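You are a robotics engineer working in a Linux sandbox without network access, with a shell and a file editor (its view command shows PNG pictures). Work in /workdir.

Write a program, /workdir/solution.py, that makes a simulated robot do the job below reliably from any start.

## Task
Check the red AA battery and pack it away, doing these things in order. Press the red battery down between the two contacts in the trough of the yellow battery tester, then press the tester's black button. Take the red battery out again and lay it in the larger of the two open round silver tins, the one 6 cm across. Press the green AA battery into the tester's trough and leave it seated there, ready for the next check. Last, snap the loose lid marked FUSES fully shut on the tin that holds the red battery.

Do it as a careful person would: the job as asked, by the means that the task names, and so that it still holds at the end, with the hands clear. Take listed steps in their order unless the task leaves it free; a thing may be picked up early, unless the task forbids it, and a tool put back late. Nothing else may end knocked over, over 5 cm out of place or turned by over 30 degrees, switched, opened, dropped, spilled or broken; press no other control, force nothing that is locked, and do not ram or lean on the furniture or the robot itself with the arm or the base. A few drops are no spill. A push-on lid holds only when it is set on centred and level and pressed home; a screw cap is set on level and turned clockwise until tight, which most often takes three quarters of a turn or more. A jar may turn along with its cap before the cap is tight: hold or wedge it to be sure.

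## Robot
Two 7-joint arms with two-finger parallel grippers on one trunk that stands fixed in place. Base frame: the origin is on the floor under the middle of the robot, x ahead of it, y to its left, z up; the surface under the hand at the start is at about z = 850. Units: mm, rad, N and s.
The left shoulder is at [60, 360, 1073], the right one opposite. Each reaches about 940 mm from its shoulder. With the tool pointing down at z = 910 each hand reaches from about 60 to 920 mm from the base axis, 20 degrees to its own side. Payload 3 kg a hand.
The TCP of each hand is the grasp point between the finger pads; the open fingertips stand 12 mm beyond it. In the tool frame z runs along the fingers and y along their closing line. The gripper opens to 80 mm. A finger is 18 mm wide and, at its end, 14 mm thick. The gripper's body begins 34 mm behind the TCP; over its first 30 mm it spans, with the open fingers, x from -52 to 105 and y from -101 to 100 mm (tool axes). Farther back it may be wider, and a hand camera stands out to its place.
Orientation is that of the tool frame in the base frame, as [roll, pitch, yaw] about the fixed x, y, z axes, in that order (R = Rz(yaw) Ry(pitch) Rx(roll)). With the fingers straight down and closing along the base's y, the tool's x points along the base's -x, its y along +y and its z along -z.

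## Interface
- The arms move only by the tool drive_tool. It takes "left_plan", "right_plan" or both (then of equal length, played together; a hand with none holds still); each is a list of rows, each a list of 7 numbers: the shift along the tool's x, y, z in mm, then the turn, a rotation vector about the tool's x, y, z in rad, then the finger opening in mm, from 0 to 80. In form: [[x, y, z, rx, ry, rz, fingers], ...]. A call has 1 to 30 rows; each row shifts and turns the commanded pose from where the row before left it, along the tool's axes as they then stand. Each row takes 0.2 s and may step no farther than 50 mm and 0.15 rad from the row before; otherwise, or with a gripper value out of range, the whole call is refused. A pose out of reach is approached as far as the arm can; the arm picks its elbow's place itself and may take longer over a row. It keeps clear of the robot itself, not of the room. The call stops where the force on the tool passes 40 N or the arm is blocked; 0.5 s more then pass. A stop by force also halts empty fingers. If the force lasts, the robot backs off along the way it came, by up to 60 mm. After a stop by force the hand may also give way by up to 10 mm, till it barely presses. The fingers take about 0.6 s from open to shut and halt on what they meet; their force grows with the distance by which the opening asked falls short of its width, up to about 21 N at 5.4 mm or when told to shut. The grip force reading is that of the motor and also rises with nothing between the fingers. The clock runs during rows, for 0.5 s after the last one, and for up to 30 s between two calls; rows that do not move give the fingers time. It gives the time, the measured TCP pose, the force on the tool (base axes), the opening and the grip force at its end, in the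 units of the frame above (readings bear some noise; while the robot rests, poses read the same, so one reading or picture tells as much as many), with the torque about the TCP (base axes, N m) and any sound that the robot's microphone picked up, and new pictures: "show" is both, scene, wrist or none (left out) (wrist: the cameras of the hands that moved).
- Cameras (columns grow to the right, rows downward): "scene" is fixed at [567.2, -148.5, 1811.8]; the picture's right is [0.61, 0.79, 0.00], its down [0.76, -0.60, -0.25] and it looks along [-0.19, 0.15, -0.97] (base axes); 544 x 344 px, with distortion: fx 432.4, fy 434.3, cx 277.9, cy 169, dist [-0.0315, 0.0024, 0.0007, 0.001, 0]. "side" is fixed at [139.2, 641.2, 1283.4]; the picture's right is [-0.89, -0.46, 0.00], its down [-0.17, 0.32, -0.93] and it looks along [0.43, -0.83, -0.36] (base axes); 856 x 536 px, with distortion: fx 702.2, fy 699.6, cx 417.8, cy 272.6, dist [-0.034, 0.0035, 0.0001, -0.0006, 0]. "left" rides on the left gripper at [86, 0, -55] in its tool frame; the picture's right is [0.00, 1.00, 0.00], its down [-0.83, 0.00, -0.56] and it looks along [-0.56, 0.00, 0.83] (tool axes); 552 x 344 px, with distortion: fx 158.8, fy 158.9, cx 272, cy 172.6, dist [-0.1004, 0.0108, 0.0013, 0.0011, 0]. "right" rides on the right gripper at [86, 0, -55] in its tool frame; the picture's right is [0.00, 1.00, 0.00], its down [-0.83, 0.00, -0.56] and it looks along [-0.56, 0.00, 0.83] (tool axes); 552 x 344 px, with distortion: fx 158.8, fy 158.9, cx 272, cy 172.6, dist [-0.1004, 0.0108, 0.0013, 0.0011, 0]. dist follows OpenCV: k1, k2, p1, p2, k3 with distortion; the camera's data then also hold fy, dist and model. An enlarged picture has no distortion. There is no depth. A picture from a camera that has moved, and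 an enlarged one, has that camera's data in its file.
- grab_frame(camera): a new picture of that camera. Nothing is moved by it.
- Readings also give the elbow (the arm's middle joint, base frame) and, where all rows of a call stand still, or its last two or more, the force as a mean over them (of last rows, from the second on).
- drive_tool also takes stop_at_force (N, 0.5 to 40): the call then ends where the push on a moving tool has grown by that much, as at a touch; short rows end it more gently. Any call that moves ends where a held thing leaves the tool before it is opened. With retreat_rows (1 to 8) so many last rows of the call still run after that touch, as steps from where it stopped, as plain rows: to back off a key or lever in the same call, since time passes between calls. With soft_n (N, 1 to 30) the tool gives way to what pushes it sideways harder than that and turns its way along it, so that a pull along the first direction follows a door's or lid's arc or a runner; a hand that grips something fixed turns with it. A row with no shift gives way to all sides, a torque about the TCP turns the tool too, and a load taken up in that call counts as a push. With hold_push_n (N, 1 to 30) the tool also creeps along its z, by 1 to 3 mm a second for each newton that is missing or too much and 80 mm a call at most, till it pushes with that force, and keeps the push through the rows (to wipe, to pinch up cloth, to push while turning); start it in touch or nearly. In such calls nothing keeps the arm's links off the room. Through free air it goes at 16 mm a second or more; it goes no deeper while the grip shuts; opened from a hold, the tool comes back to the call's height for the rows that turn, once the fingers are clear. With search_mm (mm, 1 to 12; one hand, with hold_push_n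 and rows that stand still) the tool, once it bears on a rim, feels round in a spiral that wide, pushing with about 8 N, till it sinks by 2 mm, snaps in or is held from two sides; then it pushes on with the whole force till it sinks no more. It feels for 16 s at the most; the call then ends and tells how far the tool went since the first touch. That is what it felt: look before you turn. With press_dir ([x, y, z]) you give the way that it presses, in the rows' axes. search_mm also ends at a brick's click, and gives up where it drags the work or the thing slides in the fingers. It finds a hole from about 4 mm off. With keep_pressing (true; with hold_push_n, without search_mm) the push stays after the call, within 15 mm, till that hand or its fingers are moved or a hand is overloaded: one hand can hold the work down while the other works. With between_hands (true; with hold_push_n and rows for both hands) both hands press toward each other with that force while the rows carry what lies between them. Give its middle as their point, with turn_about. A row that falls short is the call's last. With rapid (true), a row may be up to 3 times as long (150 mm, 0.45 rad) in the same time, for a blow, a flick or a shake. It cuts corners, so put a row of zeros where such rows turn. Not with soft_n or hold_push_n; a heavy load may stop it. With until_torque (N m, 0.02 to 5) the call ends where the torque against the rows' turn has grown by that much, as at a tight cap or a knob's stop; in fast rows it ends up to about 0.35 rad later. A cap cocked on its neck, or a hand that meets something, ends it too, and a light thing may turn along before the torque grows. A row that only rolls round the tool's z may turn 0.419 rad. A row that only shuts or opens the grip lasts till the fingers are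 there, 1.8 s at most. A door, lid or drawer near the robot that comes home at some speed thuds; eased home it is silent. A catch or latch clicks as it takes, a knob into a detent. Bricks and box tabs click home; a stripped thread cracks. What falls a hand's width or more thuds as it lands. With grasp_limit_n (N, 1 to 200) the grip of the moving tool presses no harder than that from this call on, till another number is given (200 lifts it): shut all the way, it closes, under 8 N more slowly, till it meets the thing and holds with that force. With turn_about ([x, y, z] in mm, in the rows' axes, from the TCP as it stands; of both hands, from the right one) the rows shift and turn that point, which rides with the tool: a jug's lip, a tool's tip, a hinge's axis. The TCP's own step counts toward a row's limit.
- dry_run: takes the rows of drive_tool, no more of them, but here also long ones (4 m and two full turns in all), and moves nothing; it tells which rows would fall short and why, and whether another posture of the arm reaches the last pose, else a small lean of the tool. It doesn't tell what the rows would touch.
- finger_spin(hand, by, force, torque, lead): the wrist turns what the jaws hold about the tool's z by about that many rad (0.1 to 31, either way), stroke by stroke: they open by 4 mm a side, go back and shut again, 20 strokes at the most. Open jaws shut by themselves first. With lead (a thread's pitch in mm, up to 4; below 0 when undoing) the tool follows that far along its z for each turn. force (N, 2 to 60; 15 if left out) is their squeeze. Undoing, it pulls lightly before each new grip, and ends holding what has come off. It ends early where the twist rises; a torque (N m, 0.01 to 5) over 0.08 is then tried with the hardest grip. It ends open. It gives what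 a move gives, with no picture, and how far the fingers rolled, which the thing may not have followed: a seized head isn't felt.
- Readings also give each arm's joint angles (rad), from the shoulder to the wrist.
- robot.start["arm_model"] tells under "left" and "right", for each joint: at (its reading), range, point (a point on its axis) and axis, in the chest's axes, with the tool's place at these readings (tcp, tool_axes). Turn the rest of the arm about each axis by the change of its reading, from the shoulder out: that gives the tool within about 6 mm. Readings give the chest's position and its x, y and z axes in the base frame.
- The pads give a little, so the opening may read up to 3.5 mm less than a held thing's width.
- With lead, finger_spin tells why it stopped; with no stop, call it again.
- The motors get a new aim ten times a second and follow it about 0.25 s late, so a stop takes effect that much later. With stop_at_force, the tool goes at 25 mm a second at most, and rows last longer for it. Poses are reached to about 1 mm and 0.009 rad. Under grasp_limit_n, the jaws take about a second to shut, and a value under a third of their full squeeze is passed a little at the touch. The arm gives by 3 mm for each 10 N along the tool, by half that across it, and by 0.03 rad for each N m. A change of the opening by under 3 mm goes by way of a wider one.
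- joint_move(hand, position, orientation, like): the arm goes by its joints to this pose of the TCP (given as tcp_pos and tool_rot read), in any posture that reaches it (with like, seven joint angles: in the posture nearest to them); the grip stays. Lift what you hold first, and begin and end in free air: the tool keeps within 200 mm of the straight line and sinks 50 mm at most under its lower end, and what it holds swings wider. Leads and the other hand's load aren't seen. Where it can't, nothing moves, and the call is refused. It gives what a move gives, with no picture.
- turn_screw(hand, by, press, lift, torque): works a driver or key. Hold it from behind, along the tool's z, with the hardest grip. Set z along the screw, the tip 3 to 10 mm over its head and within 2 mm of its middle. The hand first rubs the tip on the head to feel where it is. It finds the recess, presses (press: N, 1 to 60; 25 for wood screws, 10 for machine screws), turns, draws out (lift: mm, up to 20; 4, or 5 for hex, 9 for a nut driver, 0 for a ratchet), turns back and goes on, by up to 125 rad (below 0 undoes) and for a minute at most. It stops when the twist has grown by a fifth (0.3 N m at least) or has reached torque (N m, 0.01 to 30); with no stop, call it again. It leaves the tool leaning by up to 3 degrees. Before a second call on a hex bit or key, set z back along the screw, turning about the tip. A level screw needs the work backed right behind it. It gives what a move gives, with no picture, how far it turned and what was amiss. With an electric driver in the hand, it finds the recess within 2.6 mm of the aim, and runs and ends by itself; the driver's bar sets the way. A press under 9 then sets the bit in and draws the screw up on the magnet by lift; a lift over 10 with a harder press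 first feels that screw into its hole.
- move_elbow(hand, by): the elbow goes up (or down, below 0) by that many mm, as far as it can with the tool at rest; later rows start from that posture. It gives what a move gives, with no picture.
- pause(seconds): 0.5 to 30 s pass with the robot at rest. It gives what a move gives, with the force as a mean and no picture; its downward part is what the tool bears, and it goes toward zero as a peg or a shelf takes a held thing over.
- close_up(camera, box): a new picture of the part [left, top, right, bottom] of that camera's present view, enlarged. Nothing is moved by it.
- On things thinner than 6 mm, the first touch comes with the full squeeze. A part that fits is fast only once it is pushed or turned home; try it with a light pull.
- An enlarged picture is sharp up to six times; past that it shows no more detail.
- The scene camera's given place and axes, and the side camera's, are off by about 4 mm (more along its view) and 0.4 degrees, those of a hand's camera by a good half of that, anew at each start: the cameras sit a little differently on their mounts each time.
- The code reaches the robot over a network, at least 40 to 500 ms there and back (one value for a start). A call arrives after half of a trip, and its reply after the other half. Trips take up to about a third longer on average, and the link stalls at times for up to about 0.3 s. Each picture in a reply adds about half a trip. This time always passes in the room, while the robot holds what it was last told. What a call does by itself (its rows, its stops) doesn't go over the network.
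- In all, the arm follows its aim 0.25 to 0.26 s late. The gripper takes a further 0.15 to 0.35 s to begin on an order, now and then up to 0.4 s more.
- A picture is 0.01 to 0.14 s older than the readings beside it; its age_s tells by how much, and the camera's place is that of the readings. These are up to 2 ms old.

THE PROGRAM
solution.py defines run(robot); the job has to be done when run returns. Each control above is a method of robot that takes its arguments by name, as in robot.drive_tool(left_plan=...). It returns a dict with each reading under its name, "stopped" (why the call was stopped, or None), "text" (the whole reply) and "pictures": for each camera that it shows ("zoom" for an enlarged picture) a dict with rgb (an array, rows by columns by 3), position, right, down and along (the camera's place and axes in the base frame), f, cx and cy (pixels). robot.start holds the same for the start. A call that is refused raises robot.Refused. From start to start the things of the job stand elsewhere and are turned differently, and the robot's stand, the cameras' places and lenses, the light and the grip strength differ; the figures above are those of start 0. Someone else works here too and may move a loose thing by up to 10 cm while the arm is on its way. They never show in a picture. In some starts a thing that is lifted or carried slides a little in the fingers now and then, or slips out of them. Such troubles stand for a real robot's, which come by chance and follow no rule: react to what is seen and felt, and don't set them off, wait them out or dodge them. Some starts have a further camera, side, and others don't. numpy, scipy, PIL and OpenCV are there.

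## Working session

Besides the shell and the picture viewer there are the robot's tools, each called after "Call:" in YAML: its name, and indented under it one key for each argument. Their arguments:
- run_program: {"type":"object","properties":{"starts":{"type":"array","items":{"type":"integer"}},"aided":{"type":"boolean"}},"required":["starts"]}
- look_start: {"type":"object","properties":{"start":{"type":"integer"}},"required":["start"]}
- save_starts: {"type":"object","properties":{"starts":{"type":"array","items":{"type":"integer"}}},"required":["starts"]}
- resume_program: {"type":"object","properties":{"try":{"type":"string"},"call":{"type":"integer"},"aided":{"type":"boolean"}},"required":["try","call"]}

Start 0 reads:
time: 0.0
left_tcp_pos: [644.3, 175.3, 1124.7]
left_tool_rot: [-3.142, 0.0, 3.142]
left_force: [0.2, -0.1, 0.0]
left_torque: [-0.01, 0.02, 0.02]
left_width: 80.2
left_grasp_force: 0.1
left_joint angles: [0.225, 0.168, 0.087, 1.716, -0.016, 1.26, 0.316]
left_elbow: [190.2, 322.0, 1371.8]
right_tcp_pos: [556.6, -326.6, 1098.1]
right_tool_rot: [3.141, 0.0, 3.142]
right_force: [0.1, -0.3, 0.0]
right_torque: [0.01, 0.0, 0.01]
right_width: 79.9
right_grasp_force: 0.0
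right_joint angles: [0.0, -0.169, 0.063, 2.192, 0.012, 1.119, 0.058]
right_elbow: [87.4, -353.9, 1399.8]
chest position: [0.1, 0.0, 1072.9]
chest axes: [[1.0, 0.0, 0.0], [0.0, 1.0, 0.0], [0.0, 0.0, 1.0]]
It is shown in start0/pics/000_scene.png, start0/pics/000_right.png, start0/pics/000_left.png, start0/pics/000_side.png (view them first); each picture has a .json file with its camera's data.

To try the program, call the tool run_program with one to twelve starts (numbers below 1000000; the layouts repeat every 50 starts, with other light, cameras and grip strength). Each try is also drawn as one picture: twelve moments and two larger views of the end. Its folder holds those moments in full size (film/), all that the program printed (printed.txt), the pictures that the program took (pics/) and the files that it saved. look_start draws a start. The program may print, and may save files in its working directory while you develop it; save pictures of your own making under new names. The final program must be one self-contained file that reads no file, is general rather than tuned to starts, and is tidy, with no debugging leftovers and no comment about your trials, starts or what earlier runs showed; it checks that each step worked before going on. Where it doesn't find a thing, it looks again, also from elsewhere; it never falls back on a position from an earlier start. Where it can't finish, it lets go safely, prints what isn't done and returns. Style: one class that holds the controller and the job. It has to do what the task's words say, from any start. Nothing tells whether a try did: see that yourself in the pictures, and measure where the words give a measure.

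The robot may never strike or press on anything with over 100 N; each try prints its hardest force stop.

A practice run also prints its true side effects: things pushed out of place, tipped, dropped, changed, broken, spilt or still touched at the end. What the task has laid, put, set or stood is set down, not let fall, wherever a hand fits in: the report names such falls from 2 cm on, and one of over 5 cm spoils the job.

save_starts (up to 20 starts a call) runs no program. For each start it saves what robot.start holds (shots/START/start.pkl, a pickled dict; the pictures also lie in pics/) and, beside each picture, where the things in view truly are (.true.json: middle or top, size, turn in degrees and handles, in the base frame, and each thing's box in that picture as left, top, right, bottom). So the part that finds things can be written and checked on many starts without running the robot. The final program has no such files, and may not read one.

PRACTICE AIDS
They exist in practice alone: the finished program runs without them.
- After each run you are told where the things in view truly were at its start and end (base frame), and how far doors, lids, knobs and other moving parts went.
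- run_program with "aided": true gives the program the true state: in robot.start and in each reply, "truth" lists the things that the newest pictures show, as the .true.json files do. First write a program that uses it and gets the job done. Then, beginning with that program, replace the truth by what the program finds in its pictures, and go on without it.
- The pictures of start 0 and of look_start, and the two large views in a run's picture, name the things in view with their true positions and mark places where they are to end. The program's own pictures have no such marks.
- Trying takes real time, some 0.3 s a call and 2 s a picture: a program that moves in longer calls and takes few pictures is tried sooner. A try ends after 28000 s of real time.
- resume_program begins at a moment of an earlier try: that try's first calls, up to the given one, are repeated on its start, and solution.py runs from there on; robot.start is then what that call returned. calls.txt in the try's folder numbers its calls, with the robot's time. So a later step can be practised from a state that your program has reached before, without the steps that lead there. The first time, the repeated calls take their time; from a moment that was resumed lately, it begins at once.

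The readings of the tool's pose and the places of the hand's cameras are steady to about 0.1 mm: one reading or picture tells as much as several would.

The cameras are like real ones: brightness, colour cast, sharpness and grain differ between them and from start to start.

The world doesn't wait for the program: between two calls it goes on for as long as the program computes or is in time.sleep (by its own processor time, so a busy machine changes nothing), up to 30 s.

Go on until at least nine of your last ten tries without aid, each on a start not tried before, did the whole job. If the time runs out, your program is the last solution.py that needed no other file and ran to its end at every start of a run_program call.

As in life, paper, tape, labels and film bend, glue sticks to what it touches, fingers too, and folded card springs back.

```bash
cd /workdir; ls -laR . | head -60; cat start0/pics/*.json; nproc; python3 -c "import cv2, scipy, numpy; print(cv2.__version__, scipy.__version__, numpy.__version__)"
```

```text
.:
total 16
drwxr-xr-x  4 agent agent 4096 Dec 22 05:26 .
drwxr-xr-x 22 root  root  4096 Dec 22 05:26 ..
drwxr-xr-x  2 agent agent 4096 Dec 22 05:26 pics
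drwxr-xr-x  3 agent agent 4096 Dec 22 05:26 start0

./pics:
total 8
drwxr-xr-x 2 agent agent 4096 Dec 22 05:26 .
drwxr-xr-x 4 agent agent 4096 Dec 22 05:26 ..

./start0:
total 12
drwxr-xr-x 3 agent agent 4096 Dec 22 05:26 .
drwxr-xr-x 4 agent agent 4096 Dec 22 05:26 ..
drwxr-xr-x 2 agent agent 4096 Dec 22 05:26 pics

./start0/pics:
total 1424
drwxr-xr-x 2 agent agent   4096 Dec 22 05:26 .
drwxr-xr-x 3 agent agent   4096 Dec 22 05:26 ..
-rw-r--r-- 1 agent agent    268 Jan  1  1970 000_left.json
-rw-r--r-- 1 agent agent 258479 Jan  1  1970 000_left.png
-rw-r--r-- 1 agent agent    274 Jan  1  1970 000_right.json
-rw-r--r-- 1 agent agent 265158 Jan  1  1970 000_right.png
-rw-r--r-- 1 agent agent    273 Jan  1  1970 000_scene.json
-rw-r--r-- 1 agent agent 271071 Jan  1  1970 000_scene.png
-rw-r--r-- 1 agent agent    274 Jan  1  1970 000_side.json
-rw-r--r-- 1 agent agent 627827 Jan  1  1970 000_side.png
{"position": [558.1, 175.2, 1180.4], "right": [0.001, 1.0, -0.0], "down": [0.8274, -0.0007, 0.5616], "along": [0.5616, -0.0006, -0.8274], "f": 158.8, "cx": 272.0, "cy": 172.6, "fy": 158.9, "dist": [-0.1004, 0.0108, 0.0013, 0.0011, 0], "model": "radial", "age_s": 0.04}{"position": [470.4, -326.3, 1152.4], "right": [0.0008, 1.0, -0.0001], "down": [0.8276, -0.0007, 0.5614], "along": [0.5614, -0.0006, -0.8276], "f": 158.8, "cx": 272.0, "cy": 172.6, "fy": 158.9, "dist": [-0.1004, 0.0108, 0.0013, 0.0011, 0], "model": "radial", "age_s": 0.035}{"position": [567.2, -148.5, 1811.8], "right": [0.6147, 0.7888, 0.0], "down": [0.7645, -0.5958, -0.2461], "along": [-0.1941, 0.1513, -0.9693], "f": 432.4, "cx": 277.9, "cy": 169.0, "fy": 434.3, "dist": [-0.0315, 0.0024, 0.0007, 0.001, 0], "model": "radial", "age_s": 0.031}{"position": [139.2, 641.2, 1283.4], "right": [-0.8854, -0.4648, 0.0], "down":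 [-0.1672, 0.3185, -0.933], "along": [0.4337, -0.8261, -0.3598], "f": 702.2, "cx": 417.8, "cy": 272.6, "fy": 699.6, "dist": [-0.034, 0.0035, 0.0001, -0.0006, 0], "model": "radial", "age_s": 0.052}2
4.12.0 1.16.1 2.3.5
```

View /workdir/start0/pics/000_scene.png

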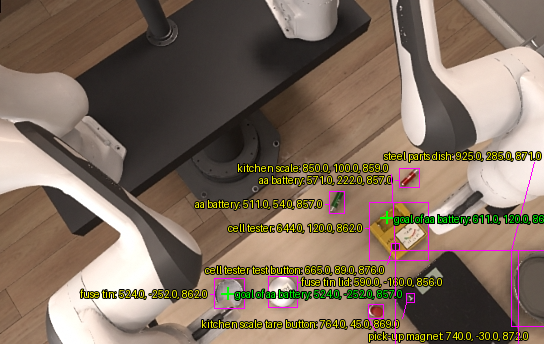

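View /workdir/start0/pics/000_right.png

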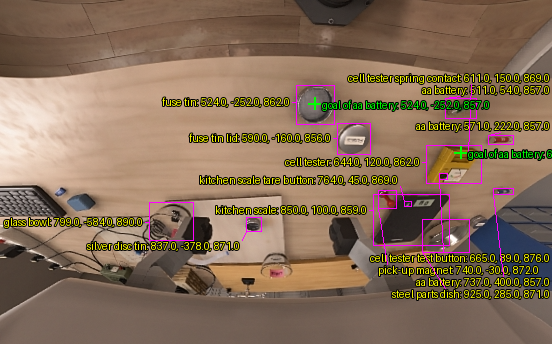

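View /workdir/start0/pics/000_left.png

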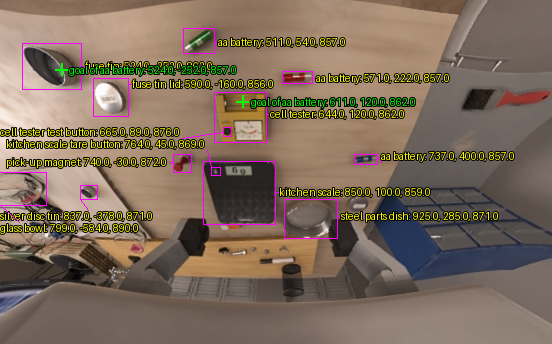

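View /workdir/start0/pics/000_side.png

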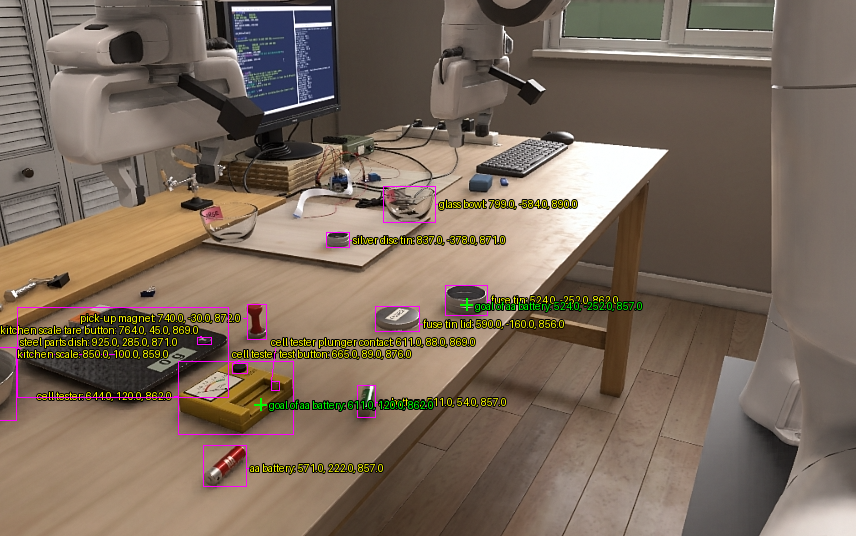

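Call:
save_starts:
  starts: [0,1,2,3,4,5,6,7,8,9,10,11,12,13,14,15,16,17,18,19]

```text
shots/0: start.pkl, pics/000_scene.true.json, pics/000_right.true.json, pics/000_left.true.json, pics/000_side.true.json
shots/1: start.pkl, pics/000_scene.true.json, pics/000_right.true.json, pics/000_left.true.json, pics/000_side.true.json
shots/2: start.pkl, pics/000_scene.true.json, pics/000_right.true.json, pics/000_left.true.json, pics/000_side.true.json
shots/3: start.pkl, pics/000_scene.true.json, pics/000_right.true.json, pics/000_left.true.json, pics/000_side.true.json
shots/4: start.pkl, pics/000_scene.true.json, pics/000_right.true.json, pics/000_left.true.json, pics/000_side.true.json
shots/5: start.pkl, pics/000_scene.true.json, pics/000_right.true.json, pics/000_left.true.json, pics/000_side.true.json
shots/6: start.pkl, pics/000_scene.true.json, pics/000_right.true.json, pics/000_left.true.json, pics/000_side.true.json
shots/7: start.pkl, pics/000_scene.true.json, pics/000_right.true.json, pics/000_left.true.json, pics/000_side.true.json
shots/8: start.pkl, pics/000_scene.true.json, pics/000_right.true.json, pics/000_left.true.json, pics/000_side.true.json
shots/9: start.pkl, pics/000_scene.true.json, pics/000_right.true.json, pics/000_left.true.json, pics/000_side.true.json
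shots/10: start.pkl, pics/000_scene.true.json, pics/000_right.true.json, pics/000_left.true.json, pics/000_side.true.json
shots/11: start.pkl, pics/000_scene.true.json, pics/000_right.true.json, pics/000_left.true.json, pics/000_side.true.json
shots/12: start.pkl, pics/000_scene.true.json, pics/000_right.true.json, pics/000_left.true.json, pics/000_side.true.json
shots/13: start.pkl, pics/000_scene.true.json, pics/000_right.true.json, pics/000_left.true.json, pics/000_side.true.json
shots/14: start.pkl, pics/000_scene.true.json, pics/000_right.true.json, pics/000_left.true.json, pics/000_side.true.json
shots/15: start.pkl, pics/000_scene.true.json, pics/000_right.true.json, pics/000_left.true.json, pics/000_side.true.json
shots/16: start.pkl, pics/000_scene.true.json, pics/000_right.true.json, pics/000_left.true.json, pics/000_side.true.json
shots/17: start.pkl, pics/000_scene.true.json, pics/000_right.true.json, pics/000_left.true.json, pics/000_side.true.json
shots/18: start.pkl, pics/000_scene.true.json, pics/000_right.true.json, pics/000_left.true.json, pics/000_side.true.json
shots/19: start.pkl, pics/000_scene.true.json, pics/000_right.true.json, pics/000_left.true.json, pics/000_side.true.json
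```

```bash
cd /workdir; ls -la shots/0 shots/0/pics; cat shots/0/pics/000_scene.true.json; echo; cat shots/0/pics/000_side.true.json; python3 -c "
import pickle
s=pickle.load(open('shots/0/start.pkl','rb'))
for k,v in s.items():
    if k=='pictures':
        for c,p in v.items(): print(c,{a:(b if a!='rgb' else b.shape) for a,b in p.items()})
    else: print(k,repr(v))
"
```

```text
shots/0:
total 3024
drwxr-xr-x  3 agent agent    4096 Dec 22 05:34 .
drwxr-xr-x 22 agent agent    4096 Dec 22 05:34 ..
drwxr-xr-x  2 agent agent    4096 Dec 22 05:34 pics
-rw-r--r--  1 agent agent 3082596 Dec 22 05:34 start.pkl

shots/0/pics:
total 1380
drwxr-xr-x 2 agent agent   4096 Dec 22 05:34 .
drwxr-xr-x 3 agent agent   4096 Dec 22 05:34 ..
-rw-r--r-- 1 agent agent    268 Jan  1  1970 000_left.json
-rw-r--r-- 1 agent agent 241028 Jan  1  1970 000_left.png
-rw-r--r-- 1 agent agent   2739 Jan  1  1970 000_left.true.json
-rw-r--r-- 1 agent agent    274 Jan  1  1970 000_right.json
-rw-r--r-- 1 agent agent 243381 Jan  1  1970 000_right.png
-rw-r--r-- 1 agent agent   2781 Jan  1  1970 000_right.true.json
-rw-r--r-- 1 agent agent    273 Jan  1  1970 000_scene.json
-rw-r--r-- 1 agent agent 257177 Jan  1  1970 000_scene.png
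-rw-r--r-- 1 agent agent   2667 Jan  1  1970 000_scene.true.json
-rw-r--r-- 1 agent agent    274 Jan  1  1970 000_side.json
-rw-r--r-- 1 agent agent 622774 Jan  1  1970 000_side.png
-rw-r--r-- 1 agent agent   2752 Jan  1  1970 000_side.true.json
{"time_s": 0.0, "things": [{"name": "aa battery", "centre": [571.0, 222.0, 857.0], "size": [50.0, 14.0, 15.0], "yaw": -86.0, "tilt": 0, "foot_top_z": [850.0, 864.0], "box": [399, 168, 419, 187]}, {"name": "cell tester trough", "top": [611.0, 120.0, 862.0], "size": [56.0, 16.0], "yaw": -90.0}, {"name": "cell tester test button", "centre": [665.0, 89.0, 876.0], "handles": [[665.0, 89.0, 879.0]], "moves": "slides", "axis": [0.0, 0.0, -1.0], "now": -0.0, "shut_open": [0.0, 5.0], "box": [391, 243, 399, 250]}, {"name": "fuse tin", "centre": [524.0, -252.0, 862.0], "size": [62.0, 62.0, 24.0], "yaw": 6.0, "tilt": 0, "foot_top_z": [850.0, 874.0], "box": [214, 278, 244, 308]}, {"name": "aa battery", "centre": [511.0, 54.0, 857.0], "size": [50.0, 14.0, 15.0], "yaw": 115.0, "tilt": 0, "foot_top_z": [850.0, 864.0], "box": [329, 191, 344, 213]}, {"name": "cell tester spring contact", "centre": [611.0, 150.0, 869.0], "moves": "slides", "axis": [0.0, 1.0, 0.0], "now": -0.0, "shut_open": [0.0, 1.0]}, {"name": "cell tester", "centre": [644.0, 120.0, 862.0], "size": [90.0, 92.0, 24.0], "yaw": -90.0, "tilt": 0, "foot_top_z": [850.0, 874.0], "box": [369, 202, 428, 260]}, {"name": "cell tester plunger contact", "centre": [611.0, 88.0, 869.0], "moves": "slides", "axis": [0.0, 1.0, 0.0], "now": 0.0, "shut_open": [0.0, 7.0]}, {"name": "fuse tin lid", "centre": [590.0, -160.0, 856.0], "size": [63.0, 63.0, 11.0], "yaw": -90.0, "tilt": 0, "foot_top_z": [850.0, 861.0], "box": [268, 276, 297, 307]}, {"name": "kitchen scale tare button", "centre": [764.0, 45.0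, 869.0], "handles": [[764.0, 45.0, 871.0]], "moves": "slides", "axis": [0.0, 0.0, -1.0], "now": -0.0, "shut_open": [0.0, 2.0], "box": [406, 293, 414, 302]}, {"name": "pick-up magnet", "centre": [740.0, -30.0, 872.0], "size": [25.0, 25.0, 45.0], "yaw": -90.0, "tilt": 0, "foot_top_z": [850.0, 895.0], "box": [368, 304, 383, 318]}, {"name": "kitchen scale", "centre": [850.0, 100.0, 859.0], "size": [170.0, 220.0, 18.0], "yaw": -90.0, "tilt": 0, "foot_top_z": [850.0, 868.0], "box": [395, 250, 518, 349]}, {"name": "aa battery", "centre": [737.0, 400.0, 857.0], "size": [50.0, 14.0, 15.0], "yaw": -82.0, "tilt": 13, "foot_top_z": [848.0, 866.0]}, {"name": "silver disc tin", "centre": [837.0, -378.0, 871.0], "size": [40.0, 40.0, 19.0], "yaw": -90.0, "tilt": 0, "foot_top_z": [862.0, 881.0]}, {"name": "steel parts dish", "centre": [925.0, 285.0, 871.0], "size": [150.0, 146.0, 42.0], "yaw": -90.0, "tilt": 0, "foot_top_z": [850.0, 892.0], "box": [511, 250, 558, 326]}, {"name": "glass bowl", "centre": [799.0, -584.0, 890.0], "size": [105.0, 105.0, 56.0], "yaw": -90.0, "tilt": 0, "foot_top_z": [862.0, 918.0]}]}
{"time_s": 0.0, "things": [{"name": "aa battery", "centre": [571.0, 222.0, 857.0], "size": [50.0, 14.0, 15.0], "yaw": -86.0, "tilt": 0, "foot_top_z": [850.0, 864.0], "box": [203, 445, 246, 486]}, {"name": "cell tester trough", "top": [611.0, 120.0, 862.0], "size": [56.0, 16.0], "yaw": -90.0}, {"name": "cell tester test button", "centre": [665.0, 89.0, 876.0], "handles": [[665.0, 89.0, 879.0]], "moves": "slides", "axis": [0.0, 0.0, -1.0], "now": -0.0, "shut_open": [0.0, 5.0], "box": [232, 363, 247, 373]}, {"name": "fuse tin", "centre": [524.0, -252.0, 862.0], "size": [62.0, 62.0, 24.0], "yaw": 6.0, "tilt": 0, "foot_top_z": [850.0, 874.0], "box": [445, 285, 487, 315]}, {"name": "aa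 battery", "centre": [511.0, 54.0, 857.0], "size": [50.0, 14.0, 15.0], "yaw": 115.0, "tilt": 0, "foot_top_z": [850.0, 864.0], "box": [357, 385, 375, 417]}, {"name": "cell tester spring contact", "centre": [611.0, 150.0, 869.0], "moves": "slides", "axis": [0.0, 1.0, 0.0], "now": -0.0, "shut_open": [0.0, 1.0]}, {"name": "cell tester", "centre": [644.0, 120.0, 862.0], "size": [90.0, 92.0, 24.0], "yaw": -90.0, "tilt": 0, "foot_top_z": [850.0, 874.0], "box": [178, 361, 293, 434]}, {"name": "cell tester plunger contact", "centre": [611.0, 88.0, 869.0], "moves": "slides", "axis": [0.0, 1.0, 0.0], "now": 0.0, "shut_open": [0.0, 7.0], "box": [271, 381, 279, 390]}, {"name": "fuse tin lid", "centre": [590.0, -160.0, 856.0], "size": [63.0, 63.0, 11.0], "yaw": -90.0, "tilt": 0, "foot_top_z": [850.0, 861.0], "box": [375, 306, 419, 331]}, {"name": "kitchen scale tare button", "centre": [764.0, 45.0, 869.0], "handles": [[764.0, 45.0, 871.0]], "moves": "slides", "axis": [0.0, 0.0, -1.0], "now": -0.0, "shut_open": [0.0, 2.0], "box": [197, 337, 211, 344]}, {"name": "pick-up magnet", "centre": [740.0, -30.0, 872.0], "size": [25.0, 25.0, 45.0], "yaw": -90.0, "tilt": 0, "foot_top_z": [850.0, 895.0], "box": [247, 304, 266, 339]}, {"name": "kitchen scale", "centre": [850.0, 100.0, 859.0], "size": [170.0, 220.0, 18.0], "yaw": -90.0, "tilt": 0, "foot_top_z": [850.0, 868.0], "box": [17, 307, 228, 397]}, {"name": "aa battery", "centre": [737.0, 400.0, 857.0], "size": [50.0, 14.0, 15.0], "yaw": -82.0, "tilt": 13, "foot_top_z": [848.0, 866.0]}, {"name": "silver disc tin", "centre": [837.0, -378.0, 871.0], "size": [40.0, 40.0, 19.0], "yaw": -90.0, "tilt": 0, "foot_top_z": [862.0, 881.0], "box": [326, 232, 349, 247]}, {"name": "steel parts dish", "centre": [925.0, 285.0, 871.0], "size": [150.0, 146.0,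 42.0], "yaw": -90.0, "tilt": 0, "foot_top_z": [850.0, 892.0], "box": [-27, 347, 16, 420]}, {"name": "glass bowl", "centre": [799.0, -584.0, 890.0], "size": [105.0, 105.0, 56.0], "yaw": -90.0, "tilt": 0, "foot_top_z": [862.0, 918.0], "box": [383, 186, 435, 222]}]}stopped None
text 'time: 0.0\nleft_tcp_pos: [644.3, 175.3, 1124.7]\nleft_tool_rot: [-3.142, 0.0, 3.142]\nleft_force: [0.2, -0.1, 0.0]\nleft_torque: [-0.01, 0.02, 0.02]\nleft_width: 80.2\nleft_grasp_force: 0.1\nleft_joint angles: [0.225, 0.168, 0.087, 1.716, -0.016, 1.26, 0.316]\nleft_elbow: [190.2, 322.0, 1371.8]\nright_tcp_pos: [556.6, -326.6, 1098.1]\nright_tool_rot: [3.141, 0.0, 3.142]\nright_force: [0.1, -0.3, 0.0]\nright_torque: [0.01, 0.0, 0.01]\nright_width: 79.9\nright_grasp_force: 0.0\nright_joint angles: [0.0, -0.169, 0.063, 2.192, 0.012, 1.119, 0.058]\nright_elbow: [87.4, -353.9, 1399.8]\nchest position: [0.1, 0.0, 1072.9]\nchest axes: [[1.0, 0.0, 0.0], [0.0, 1.0, 0.0], [0.0, 0.0, 1.0]]'
time 0.0
left_tcp_pos [644.3, 175.3, 1124.7]
left_tool_rot [-3.142, 0.0, 3.142]
left_force [0.2, -0.1, 0.0]
left_torque [-0.01, 0.02, 0.02]
left_width 80.2
left_grasp_force 0.1
left_joint angles [0.225, 0.168, 0.087, 1.716, -0.016, 1.26, 0.316]
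left_elbow [190.2, 322.0, 1371.8]
right_tcp_pos [556.6, -326.6, 1098.1]
right_tool_rot [3.141, 0.0, 3.142]
right_force [0.1, -0.3, 0.0]
right_torque [0.01, 0.0, 0.01]
right_width 79.9
right_grasp_force 0.0
right_joint angles [0.0, -0.169, 0.063, 2.192, 0.012, 1.119, 0.058]
right_elbow [87.4, -353.9, 1399.8]
chest position [0.1, 0.0, 1072.9]
chest axes [[1.0, 0.0, 0.0], [0.0, 1.0, 0.0], [0.0, 0.0, 1.0]]
scene {'position': array([ 567.2, -148.5, 1811.8]), 'right': array([0.6147, 0.7888, 0.    ]), 'down': array([ 0.7645, -0.5958, -0.2461]), 'along': array([-0.1941,  0.1513, -0.9693]), 'f': 432.4, 'cx': 277.9, 'cy': 169.0, 'fy': 434.3, 'dist': array([-0.0315,  0.0024,  0.0007,  0.001 ,  0.    ]), 'model': 'radial', 'age_s': 0.031, 'rgb': (344, 544, 3)}
right {'position': array([ 470.4, -326.3, 1152.4]), 'right': array([ 8.e-04,  1.e+00, -1.e-04]), 'down': array([ 8.276e-01, -7.000e-04,  5.614e-01]), 'along': array([ 5.614e-01, -6.000e-04, -8.276e-01]), 'f': 158.8, 'cx': 272.0, 'cy': 172.6, 'fy': 158.9, 'dist': array([-0.1004,  0.0108,  0.0013,  0.0011,  0.    ]), 'model': 'radial', 'age_s': 0.035, 'rgb': (344, 552, 3)}
left {'position': array([ 558.1,  175.2, 1180.4]), 'right': array([ 0.001,  1.   , -0.   ]), 'down': array([ 8.274e-01, -7.000e-04,  5.616e-01]), 'along': array([ 5.616e-01, -6.000e-04, -8.274e-01]), 'f': 158.8, 'cx': 272.0, 'cy': 172.6, 'fy': 158.9, 'dist': array([-0.1004,  0.0108,  0.0013,  0.0011,  0.    ]), 'model': 'radial', 'age_s': 0.04, 'rgb': (344, 552, 3)}
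side {'position': array([ 139.2,  641.2, 1283.4]), 'right': array([-0.8854, -0.4648,  0.    ]), 'down': array([-0.1672,  0.3185, -0.933 ]), 'along': array([ 0.4337, -0.8261, -0.3598]), 'f': 702.2, 'cx': 417.8, 'cy': 272.6, 'fy': 699.6, 'dist': array([-0.034 ,  0.0035,  0.0001, -0.0006,  0.    ]), 'model': 'radial', 'age_s': 0.052, 'rgb': (536, 856, 3)}
arm_model {'left': {'at': [0.22532, 0.16773, 0.08744, 1.71479, -0.01536, 1.2596, 0.31608], 'range': [[-2.86234, 2.86234], [-1.72788, 1.72788], [-2.86234, 2.86234], [0.10472, 3.03687], [-2.86234, 2.86234], [-0.57596, 3.12414], [-3.64774, 2.07694]], 'point': [[60.0, 360.0, 0.0], [60.0, 360.0, 0.0], [111.4, 348.2, 311.6], [188.8, 323.1, 297.8], [560.6, 202.8, 258.8], [560.6, 202.8, 258.8], [644.3, 175.4, 151.8]], 'axis': [[0.0, 0.0, -1.0], [0.2234, 0.9747, 0.0], [-0.1628, 0.0373, -0.986], [0.3065, 0.9518, -0.0146], [-0.9048, 0.296, 0.3061], [0.311, 0.9504, 0.0], [0.0, 0.0, 1.0]], 'slides': [False, False, False, False, False, False, False], 'tcp': [644.3, 175.4, 51.8], 'tool_axes': [[-1.0, 0.0001, 0.0], [0.0001, 1.0, 0.0], [0.0, 0.0, -1.0]]}, 'right': {'at': [0.00087, -0.16965, 0.06318, 2.19144, 0.01187, 1.11945, 0.05777], 'range': [[-2.86234, 2.86234], [-1.72788, 1.72788], [-2.86234, 2.86234], [0.10472, 3.03687], [-2.86234, 2.86234], [-0.57596, 3.12414], [-3.64774, 2.07694]], 'point': [[60.0, -360.0, 0.0], [60.0, -360.0, 0.0], [6.6, -360.0, 311.5], [87.8, -354.8, 325.4], [468.6, -331.7, 232.1], [468.6, -331.7, 232.1], [556.5, -326.6, 125.1]], 'axis': [[0.0, 0.0, 1.0], [-0.0009, 1.0, 0.0], [-0.1688, -0.0001, 0.9856], [-0.063, 0.998, -0.0107], [0.8983, 0.0521, -0.4362], [-0.0579, 0.9983, 0.0], [0.0001, 0.0, -1.0]], 'slides': [False, False, False, False, False, False, False], 'tcp': [556.5, -326.6, 25.1], 'tool_axes': [[-1.0, -0.0001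, -0.0001], [-0.0001, 1.0, 0.0], [0.0001, 0.0, -1.0]]}}
```

Call:
save_starts:
  starts: [20,21,22,23,24,25,26,27,28,29]

```text
shots/20: start.pkl, pics/000_scene.true.json, pics/000_right.true.json, pics/000_left.true.json, pics/000_side.true.json
shots/21: start.pkl, pics/000_scene.true.json, pics/000_right.true.json, pics/000_left.true.json, pics/000_side.true.json
shots/22: start.pkl, pics/000_scene.true.json, pics/000_right.true.json, pics/000_left.true.json, pics/000_side.true.json
shots/23: start.pkl, pics/000_scene.true.json, pics/000_right.true.json, pics/000_left.true.json, pics/000_side.true.json
shots/24: start.pkl, pics/000_scene.true.json, pics/000_right.true.json, pics/000_left.true.json, pics/000_side.true.json
shots/25: start.pkl, pics/000_scene.true.json, pics/000_right.true.json, pics/000_left.true.json, pics/000_side.true.json
shots/26: start.pkl, pics/000_scene.true.json, pics/000_right.true.json, pics/000_left.true.json, pics/000_side.true.json
shots/27: start.pkl, pics/000_scene.true.json, pics/000_right.true.json, pics/000_left.true.json, pics/000_side.true.json
shots/28: start.pkl, pics/000_scene.true.json, pics/000_right.true.json, pics/000_left.true.json, pics/000_side.true.json
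shots/29: start.pkl, pics/000_scene.true.json, pics/000_right.true.json, pics/000_left.true.json, pics/000_side.true.json
```

```bash
cd /workdir; mkdir -p dev; cat > dev/summ.py <<'E'
import json,glob,pickle,sys
import numpy as np
def things(s):
    d={}
    for f in sorted(glob.glob(f'shots/{s}/pics/*.true.json')):
        for t in json.load(open(f))['things']:
            k=(t['name'],tuple(t.get('centre',t.get('top'))))
            d.setdefault(k,t)
    return list(d.values())
if __name__=='__main__':
  for s in range(30):
    st=pickle.load(open(f'shots/{s}/start.pkl','rb'))
    print('---',s,list(st['pictures']),st['left_tcp_pos'],st['right_tcp_pos'],st['left_tool_rot'],st['chest position'], st['pictures']['scene']['position'])
    for t in sorted(things(s),key=lambda t:t['name']):
        if 'contact' in t['name'] or 'tare' in t['name']: continue
        print('   ',t['name'],t.get('centre',t.get('top')),t.get('size'),t.get('yaw'),t.get('tilt'))
E
python3 dev/summ.py | head -150
```

```text
--- 0 ['scene', 'right', 'left', 'side'] [644.3, 175.3, 1124.7] [556.6, -326.6, 1098.1] [-3.142, 0.0, 3.142] [0.1, 0.0, 1072.9] [ 567.2 -148.5 1811.8]
    aa battery [571.0, 222.0, 857.0] [50.0, 14.0, 15.0] -86.0 0
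    aa battery [511.0, 54.0, 857.0] [50.0, 14.0, 15.0] 115.0 0
    aa battery [737.0, 400.0, 857.0] [50.0, 14.0, 15.0] -82.0 13
    cell tester [644.0, 120.0, 862.0] [90.0, 92.0, 24.0] -90.0 0
    cell tester test button [665.0, 89.0, 876.0] None None None
    cell tester trough [611.0, 120.0, 862.0] [56.0, 16.0] -90.0 None
    fuse tin [524.0, -252.0, 862.0] [62.0, 62.0, 24.0] 6.0 0
    fuse tin lid [590.0, -160.0, 856.0] [63.0, 63.0, 11.0] -90.0 0
    glass bowl [799.0, -584.0, 890.0] [105.0, 105.0, 56.0] -90.0 0
    kitchen scale [850.0, 100.0, 859.0] [170.0, 220.0, 18.0] -90.0 0
    pick-up magnet [740.0, -30.0, 872.0] [25.0, 25.0, 45.0] -90.0 0
    silver disc tin [837.0, -378.0, 871.0] [40.0, 40.0, 19.0] -90.0 0
    steel parts dish [925.0, 285.0, 871.0] [150.0, 146.0, 42.0] -90.0 0
--- 1 ['scene', 'right', 'left', 'side'] [643.9, 202.4, 1086.7] [482.2, -289.1, 1119.0] [-3.142, 0.0, -3.142] [0.0, 0.1, 1073.0] [ 544.9 -305.2 1812.8]
    aa battery [621.0, 229.0, 857.0] [50.0, 14.0, 15.0] 133.0 0
    aa battery [574.0, -14.0, 857.0] [50.0, 14.0, 15.0] -151.0 0
    aa battery [737.0, 350.0, 857.0] [50.0, 14.0, 15.0] -82.0 13
    cell tester [644.0, 70.0, 862.0] [90.0, 92.0, 24.0] -90.0 0
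    cell tester test button [665.0, 39.0, 876.0] None None None
    cell tester trough [611.0, 70.0, 862.0] [56.0, 16.0] -90.0 None
    fuse tin [587.0, -325.0, 862.0] [62.0, 62.0, 24.0] 63.0 0
    fuse tin lid [590.0, -210.0, 856.0] [63.0, 63.0, 11.0] -90.0 0
    kitchen scale [850.0, 50.0, 859.0] [170.0, 220.0, 18.0] -90.0 0
    pick-up magnet [740.0, -80.0, 872.0] [25.0, 25.0, 45.0] -90.0 0
    screw tin [880.0, 375.0, 861.0] [52.0, 52.0, 21.0] -90.0 0
    screw tin lid [880.0, 375.0, 867.0] [53.0, 53.0, 10.0] -90.0 0
    steel parts dish [925.0, 235.0, 871.0] [150.0, 146.0, 42.0] -90.0 0
--- 2 ['scene', 'right', 'left', 'side'] [569.9, 102.7, 1140.5] [571.4, -349.8, 1096.8] [-3.141, 0.0, 3.142] [0.1, -0.2, 1073.1] [ 798.1 -149.7 1782.2]
    aa battery [623.0, 246.0, 857.0] [50.0, 14.0, 15.0] 123.0 0
    aa battery [582.0, -45.0, 857.0] [50.0, 14.0, 15.0] 102.0 0
    aa battery [787.0, 300.0, 857.0] [50.0, 14.0, 15.0] -82.0 13
    cell tester [694.0, 20.0, 862.0] [90.0, 92.0, 24.0] -90.0 0
    cell tester test button [715.0, -11.0, 876.0] None None None
    cell tester trough [661.0, 20.0, 862.0] [56.0, 16.0] -90.0 None
    fuse tin [529.0, -196.0, 862.0] [62.0, 62.0, 24.0] -115.0 0
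    fuse tin lid [640.0, -260.0, 856.0] [63.0, 63.0, 11.0] -90.0 0
    kitchen scale [900.0, 0.0, 859.0] [170.0, 220.0, 18.0] -90.0 0
    pick-up magnet [790.0, -130.0, 872.0] [25.0, 25.0, 45.0] -90.0 0
    silver disc tin [887.0, -478.0, 871.0] [40.0, 40.0, 19.0] -90.0 0
--- 3 ['scene', 'right', 'left', 'side'] [491.5, 220.7, 1186.8] [580.6, -296.0, 1167.9] [3.141, 0.0, 3.142] [0.0, -0.1, 1073.1] [ 440.   -13.4 1791.6]
    aa battery [640.0, 200.0, 857.0] [50.0, 14.0, 15.0] -90.0 0
    aa battery [593.0, -28.0, 857.0] [50.0, 14.0, 15.0] 30.0 0
    cell tester [694.0, 70.0, 862.0] [90.0, 92.0, 24.0] -90.0 0
    cell tester test button [715.0, 39.0, 876.0] None None None
    cell tester trough [661.0, 70.0, 862.0] [56.0, 16.0] -90.0 None
    fuse tin [715.0, -72.0, 862.0] [62.0, 62.0, 24.0] -125.0 0
    fuse tin lid [640.0, -210.0, 856.0] [63.0, 63.0, 11.0] -90.0 0
    pick-up magnet [790.0, -80.0, 872.0] [25.0, 25.0, 45.0] -90.0 0
    silver disc tin [887.0, -428.0, 871.0] [40.0, 40.0, 19.0] -90.0 0
--- 4 ['scene', 'right', 'left', 'side'] [512.7, 234.1, 1136.6] [491.1, -193.4, 1165.9] [3.141, 0.0, 3.142] [-0.1, 0.0, 1072.9] [ 591.9 -113.3 1747.4]
    aa battery [573.0, 173.0, 857.0] [50.0, 14.0, 15.0] 6.0 0
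    aa battery [514.0, -14.0, 857.0] [50.0, 14.0, 15.0] -178.0 0
    aa battery [687.0, 350.0, 857.0] [50.0, 14.0, 15.0] -82.0 13
    cell tester [594.0, 70.0, 862.0] [90.0, 92.0, 24.0] -90.0 0
    cell tester test button [615.0, 39.0, 876.0] None None None
    cell tester trough [561.0, 70.0, 862.0] [56.0, 16.0] -90.0 None
    fuse tin [607.0, -39.0, 862.0] [62.0, 62.0, 24.0] -39.0 0
    fuse tin lid [540.0, -210.0, 856.0] [63.0, 63.0, 11.0] -90.0 0
    kitchen scale [800.0, 50.0, 859.0] [170.0, 220.0, 18.0] -90.0 0
    pick-up magnet [690.0, -80.0, 872.0] [25.0, 25.0, 45.0] -90.0 0
    screw tin [830.0, 375.0, 861.0] [52.0, 52.0, 21.0] -90.0 0
    screw tin lid [830.0, 375.0, 867.0] [53.0, 53.0, 10.0] -90.0 0
--- 5 ['scene', 'right', 'left', 'side'] [581.9, 133.9, 1120.2] [416.5, -363.6, 1116.2] [-3.141, 0.0, 3.142] [0.1, -0.2, 1073.2] [ 479.4 -206.7 2156.8]
    aa battery [581.0, 130.0, 857.0] [50.0, 14.0, 15.0] 122.0 0
    aa battery [555.0, -70.0, 857.0] [50.0, 14.0, 15.0] 28.0 0
    aa battery [737.0, 300.0, 857.0] [50.0, 14.0, 15.0] -82.0 13
    cell tester [644.0, 20.0, 862.0] [90.0, 92.0, 24.0] -90.0 0
    cell tester test button [665.0, -11.0, 876.0] None None None
    cell tester trough [611.0, 20.0, 862.0] [56.0, 16.0] -90.0 None
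    fuse tin [498.0, -340.0, 862.0] [62.0, 62.0, 24.0] -58.0 0
    fuse tin lid [590.0, -260.0, 856.0] [63.0, 63.0, 11.0] -90.0 0
    kitchen scale [850.0, 0.0, 859.0] [170.0, 220.0, 18.0] -90.0 0
    pick-up magnet [740.0, -130.0, 872.0] [25.0, 25.0, 45.0] -90.0 0
    screw tin [880.0, 325.0, 861.0] [52.0, 52.0, 21.0] -90.0 0
    screw tin lid [880.0, 325.0, 867.0] [53.0, 53.0, 10.0] -90.0 0
    steel parts dish [925.0, 185.0, 871.0] [150.0, 146.0, 42.0] -90.0 0
--- 6 ['scene', 'right', 'left', 'side'] [572.5, 176.6, 1088.7] [472.7, -355.1, 1128.8] [-3.141, 0.0, 3.142] [0.0, 0.0, 1072.7] [ 649.6 -257.3 1739.9]
    aa battery [600.0, 109.0, 857.0] [50.0, 14.0, 15.0] 87.0 0
    aa battery [562.0, -79.0, 857.0] [50.0, 14.0, 15.0] -74.0 0
    aa battery [737.0, 300.0, 857.0] [50.0, 14.0, 15.0] -82.0 13
    cell tester [644.0, 20.0, 862.0] [90.0, 92.0, 24.0] -90.0 0
    cell tester test button [665.0, -11.0, 876.0] None None None
    cell tester trough [611.0, 20.0, 862.0] [56.0, 16.0] -90.0 None
    fuse tin [566.0, -168.0, 862.0] [62.0, 62.0, 24.0] 90.0 0
    fuse tin lid [590.0, -260.0, 856.0] [63.0, 63.0, 11.0] -90.0 0
    kitchen scale [850.0, 0.0, 859.0] [170.0, 220.0, 18.0] -90.0 0
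    pick-up magnet [740.0, -130.0, 872.0] [25.0, 25.0, 45.0] -90.0 0
    screw tin [880.0, 325.0, 861.0] [52.0, 52.0, 21.0] -90.0 0
    screw tin lid [880.0, 325.0, 867.0] [53.0, 53.0, 10.0] -90.0 0
    steel parts dish [925.0, 185.0, 871.0] [150.0, 146.0, 42.0] -90.0 0
--- 7 ['scene', 'right', 'left', 'side'] [569.0, 249.0, 1194.4] [539.5, -193.1, 1154.8] [-3.142, 0.0, -3.141] [-0.1, -0.1, 1073.0] [ 224.5  -33.1 1756.9]
    aa battery [576.0, 274.0, 857.0] [50.0, 14.0, 15.0] 5.0 0
    aa battery [516.0, 25.0, 857.0] [50.0, 14.0, 15.0] -180.0 0
    aa battery [737.0, 400.0, 857.0] [50.0, 14.0, 15.0] -82.0 13
    cell tester [644.0, 120.0, 862.0] [90.0, 92.0, 24.0] -90.0 0
    cell tester test button [665.0, 89.0, 876.0] None None None
    cell tester trough [611.0, 120.0, 862.0] [56.0, 16.0] -90.0 None
    fuse tin [484.0, -96.0, 862.0] [62.0, 62.0, 24.0] -1.0 0
    fuse tin lid [590.0, -160.0, 856.0] [63.0, 63.0, 11.0] -90.0 0
    pick-up magnet [740.0, -30.0, 872.0] [25.0, 25.0, 45.0] -90.0 0
--- 8 ['scene', 'right', 'left', 'side'] [575.5, 280.0, 1159.1] [490.8, -253.9, 1188.1] [-3.142, 0.0, -3.141] [-0.0, -0.1, 1073.0] [ 751.7  213.6 1859.1]
    aa battery [643.0, 368.0, 857.0] [50.0, 14.0, 15.0] -56.0 0
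    aa battery [588.0, 34.0, 857.0] [50.0, 14.0, 15.0] 141.0 0
    aa battery [787.0, 400.0, 857.0] [50.0, 14.0, 15.0] -82.0 13
    cell tester [694.0, 120.0, 862.0] [90.0, 92.0, 24.0] -90.0 0
    cell tester test button [715.0, 89.0, 876.0] None None None
    cell tester trough [661.0, 120.0, 862.0] [56.0, 16.0] -90.0 None
    fuse tin [739.0, -198.0, 862.0] [62.0, 62.0, 24.0] 134.0 0
    fuse tin lid [640.0, -160.0, 856.0] [63.0, 63.0, 11.0] -90.0 0
--- 9 ['scene', 'right', 'left', 'side'] [571.7, 137.5, 1185.7] [506.9, -326.2, 1089.2] [3.141, 0.0, 3.142] [-0.0, 0.0, 1073.0] [ 481.4 -317.  1832.6]
    aa battery [584.0, 194.0, 857.0] [50.0, 14.0, 15.0] -164.0 0
    aa battery [558.0, -61.0, 857.0] [50.0, 14.0, 15.0] 65.0 0
    aa battery [737.0, 300.0, 857.0] [50.0, 14.0, 15.0] -82.0 13
    cell tester [644.0, 20.0, 862.0] [90.0, 92.0, 24.0] -90.0 0
    cell tester test button [665.0, -11.0, 876.0] None None None
    cell tester trough [611.0, 20.0, 862.0] [56.0, 16.0] -90.0 None
    fuse tin [697.0, -308.0, 862.0] [62.0, 62.0, 24.0] -36.0 0
    fuse tin lid [590.0, -260.0, 856.0] [63.0, 63.0, 11.0] -90.0 0
    kitchen scale [850.0, 0.0, 859.0] [170.0, 220.0, 18.0] -90.0 0
    pick-up magnet [740.0, -130.0, 872.0] [25.0, 25.0, 45.0] -90.0 0
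    silver disc tin [837.0, -478.0, 871.0] [40.0, 40.0, 19.0] -90.0 0
--- 10 ['scene', 'right', 'left', 'side'] [550.6, 203.1, 1183.3] [535.6, -154.8, 1119.3] [3.142, 0.0, -3.141] [-0.0, 0.2, 1072.9] [ 127.   114.4 2124.7]
    aa battery [547.0, 306.0, 857.0] [50.0, 14.0, 15.0] -115.0 0
    aa battery [524.0, 29.0, 857.0] [50.0, 14.0, 15.0] 0.0 0
    aa battery [687.0, 400.0, 857.0] [50.0, 14.0, 15.0] -82.0 13
    cell tester [594.0, 120.0, 862.0] [90.0, 92.0, 24.0] -90.0 0
    cell tester test button [615.0, 89.0, 876.0] None None None
    cell tester trough [561.0, 120.0, 862.0] [56.0, 16.0] -90.0 None
    fuse tin [449.0, -55.0, 862.0] [62.0, 62.0, 24.0] 69.0 0
    fuse tin lid [540.0, -160.0, 856.0] [63.0, 63.0, 11.0] -90.0 0
    kitchen scale [800.0, 100.0, 859.0] [170.0, 220.0, 18.0] -90.0 0
    pick-up magnet [690.0, -30.0, 872.0] [25.0, 25.0, 45.0] -90.0 0
    silver disc tin [787.0, -378.0, 871.0] [40.0, 40.0, 19.0] -90.0 0
--- 11 ['scene', 'right', 'left', 'side'] [541.7, 215.0, 1160.1] [452.1, -264.2, 1094.0] [-3.142, 0.0, -3.142] [0.0, -0.0, 1073.1] [ 124.2   -7.1 1747.7]
    aa battery [522.0, 280.0, 857.0] [50.0, 14.0, 15.0] -22.0 0
    aa battery [502.0, -7.0, 857.0] [50.0, 14.0, 15.0] -154.0 0
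    aa battery [687.0, 350.0, 857.0] [50.0, 14.0, 15.0] -82.0 13
    cell tester [594.0, 70.0, 862.0] [90.0, 92.0, 24.0] -90.0 0
    cell tester test button [615.0, 39.0, 876.0] None None None
    cell tester trough [561.0, 70.0, 862.0] [56.0, 16.0] -90.0 None
    fuse tin [527.0, -124.0, 862.0] [62.0, 62.0, 24.0] -6.0 0
    fuse tin lid [540.0, -210.0, 856.0] [63.0, 63.0, 11.0] -90.0 0
    kitchen scale [800.0, 50.0, 859.0] [170.0, 220.0, 18.0] -90.0 0
    pick-up magnet [690.0, -80.0, 872.0] [25.0, 25.0, 45.0] -90.0 0
    screw tin [830.0, 375.0, 861.0] [52.0, 52.0, 21.0] -90.0 0
    screw tin lid [830.0, 375.0, 867.0] [53.0, 53.0, 10.0] -90.0 0
    silver disc tin [787.0, -428.0, 871.0] [40.0, 40.0, 19.0] -90.0 0
    steel parts dish [875.0, 235.0, 871.0] [150.0, 146.0, 42.0] -90.0 0
--- 12 ['scene', 'right', 'left', 'side'] [499.4, 148.1, 1141.3] [506.9, -200.2, 1185.6] [-3.141, 0.0, 3.142] [-0.0, 0.1, 1073.0] [ 710.5  -90.5 1727. ]Traceback (most recent call last):
  File "/workdir/dev/summ.py", line 13, in <module>
    print('---',s,list(st['pictures']),st['left_tcp_pos'],st['right_tcp_pos'],st['left_tool_rot'],st['chest position'], st['pictures']['scene']['position'])
    ~~~~~^^^^^^^^^^^^^^^^^^^^^^^^^^^^^^^^^^^^^^^^^^^^^^^^^^^^^^^^^^^^^^^^^^^^^^^^^^^^^^^^^^^^^^^^^^^^^^^^^^^^^^^^^^^^^^^^^^^^^^^^^^^^^^^^^^^^^^^^^^^^^^^^^^^
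BrokenPipeError: [Errno 32] Broken pipe
```

```bash
cd /workdir; cat > dev/mont.py <<'E'
import sys,cv2,numpy as np
def mont(files,out,cols=3,w=544,h=344):
    ims=[]
    for f in files:
        im=cv2.imread(f)
        if im is None: im=np.zeros((h,w,3),np.uint8)
        sc=min(w/im.shape[1],h/im.shape[0]); r=cv2.resize(im,None,fx=sc,fy=sc,interpolation=cv2.INTER_AREA if sc<1 else cv2.INTER_CUBIC)
        im=np.zeros((h,w,3),np.uint8); im[:r.shape[0],:r.shape[1]]=r[:h,:w]
        cv2.putText(im,f[-32:],(3,12),0,0.4,(0,255,255),1)
        ims.append(im)
    while len(ims)%cols: ims.append(np.zeros_like(ims[0]))
    cv2.imwrite(out,np.vstack([np.hstack(ims[i:i+cols]) for i in range(0,len(ims),cols)]))
if __name__=='__main__':
    mont(sys.argv[5:],sys.argv[1],int(sys.argv[2]),int(sys.argv[3]),int(sys.argv[4]))
E
python3 dev/mont.py dev/m1.png 3 544 344 $(for i in 0 1 2 3 4 5 6 7 8 9 10 11; do echo shots/$i/pics/000_scene.png; done)
python3 dev/mont.py dev/m2.png 3 552 344 $(for i in 0 1 2 3 4 5 6 7 8 9 10 11; do echo shots/$i/pics/000_left.png; done)
```

```text
(no output)
```

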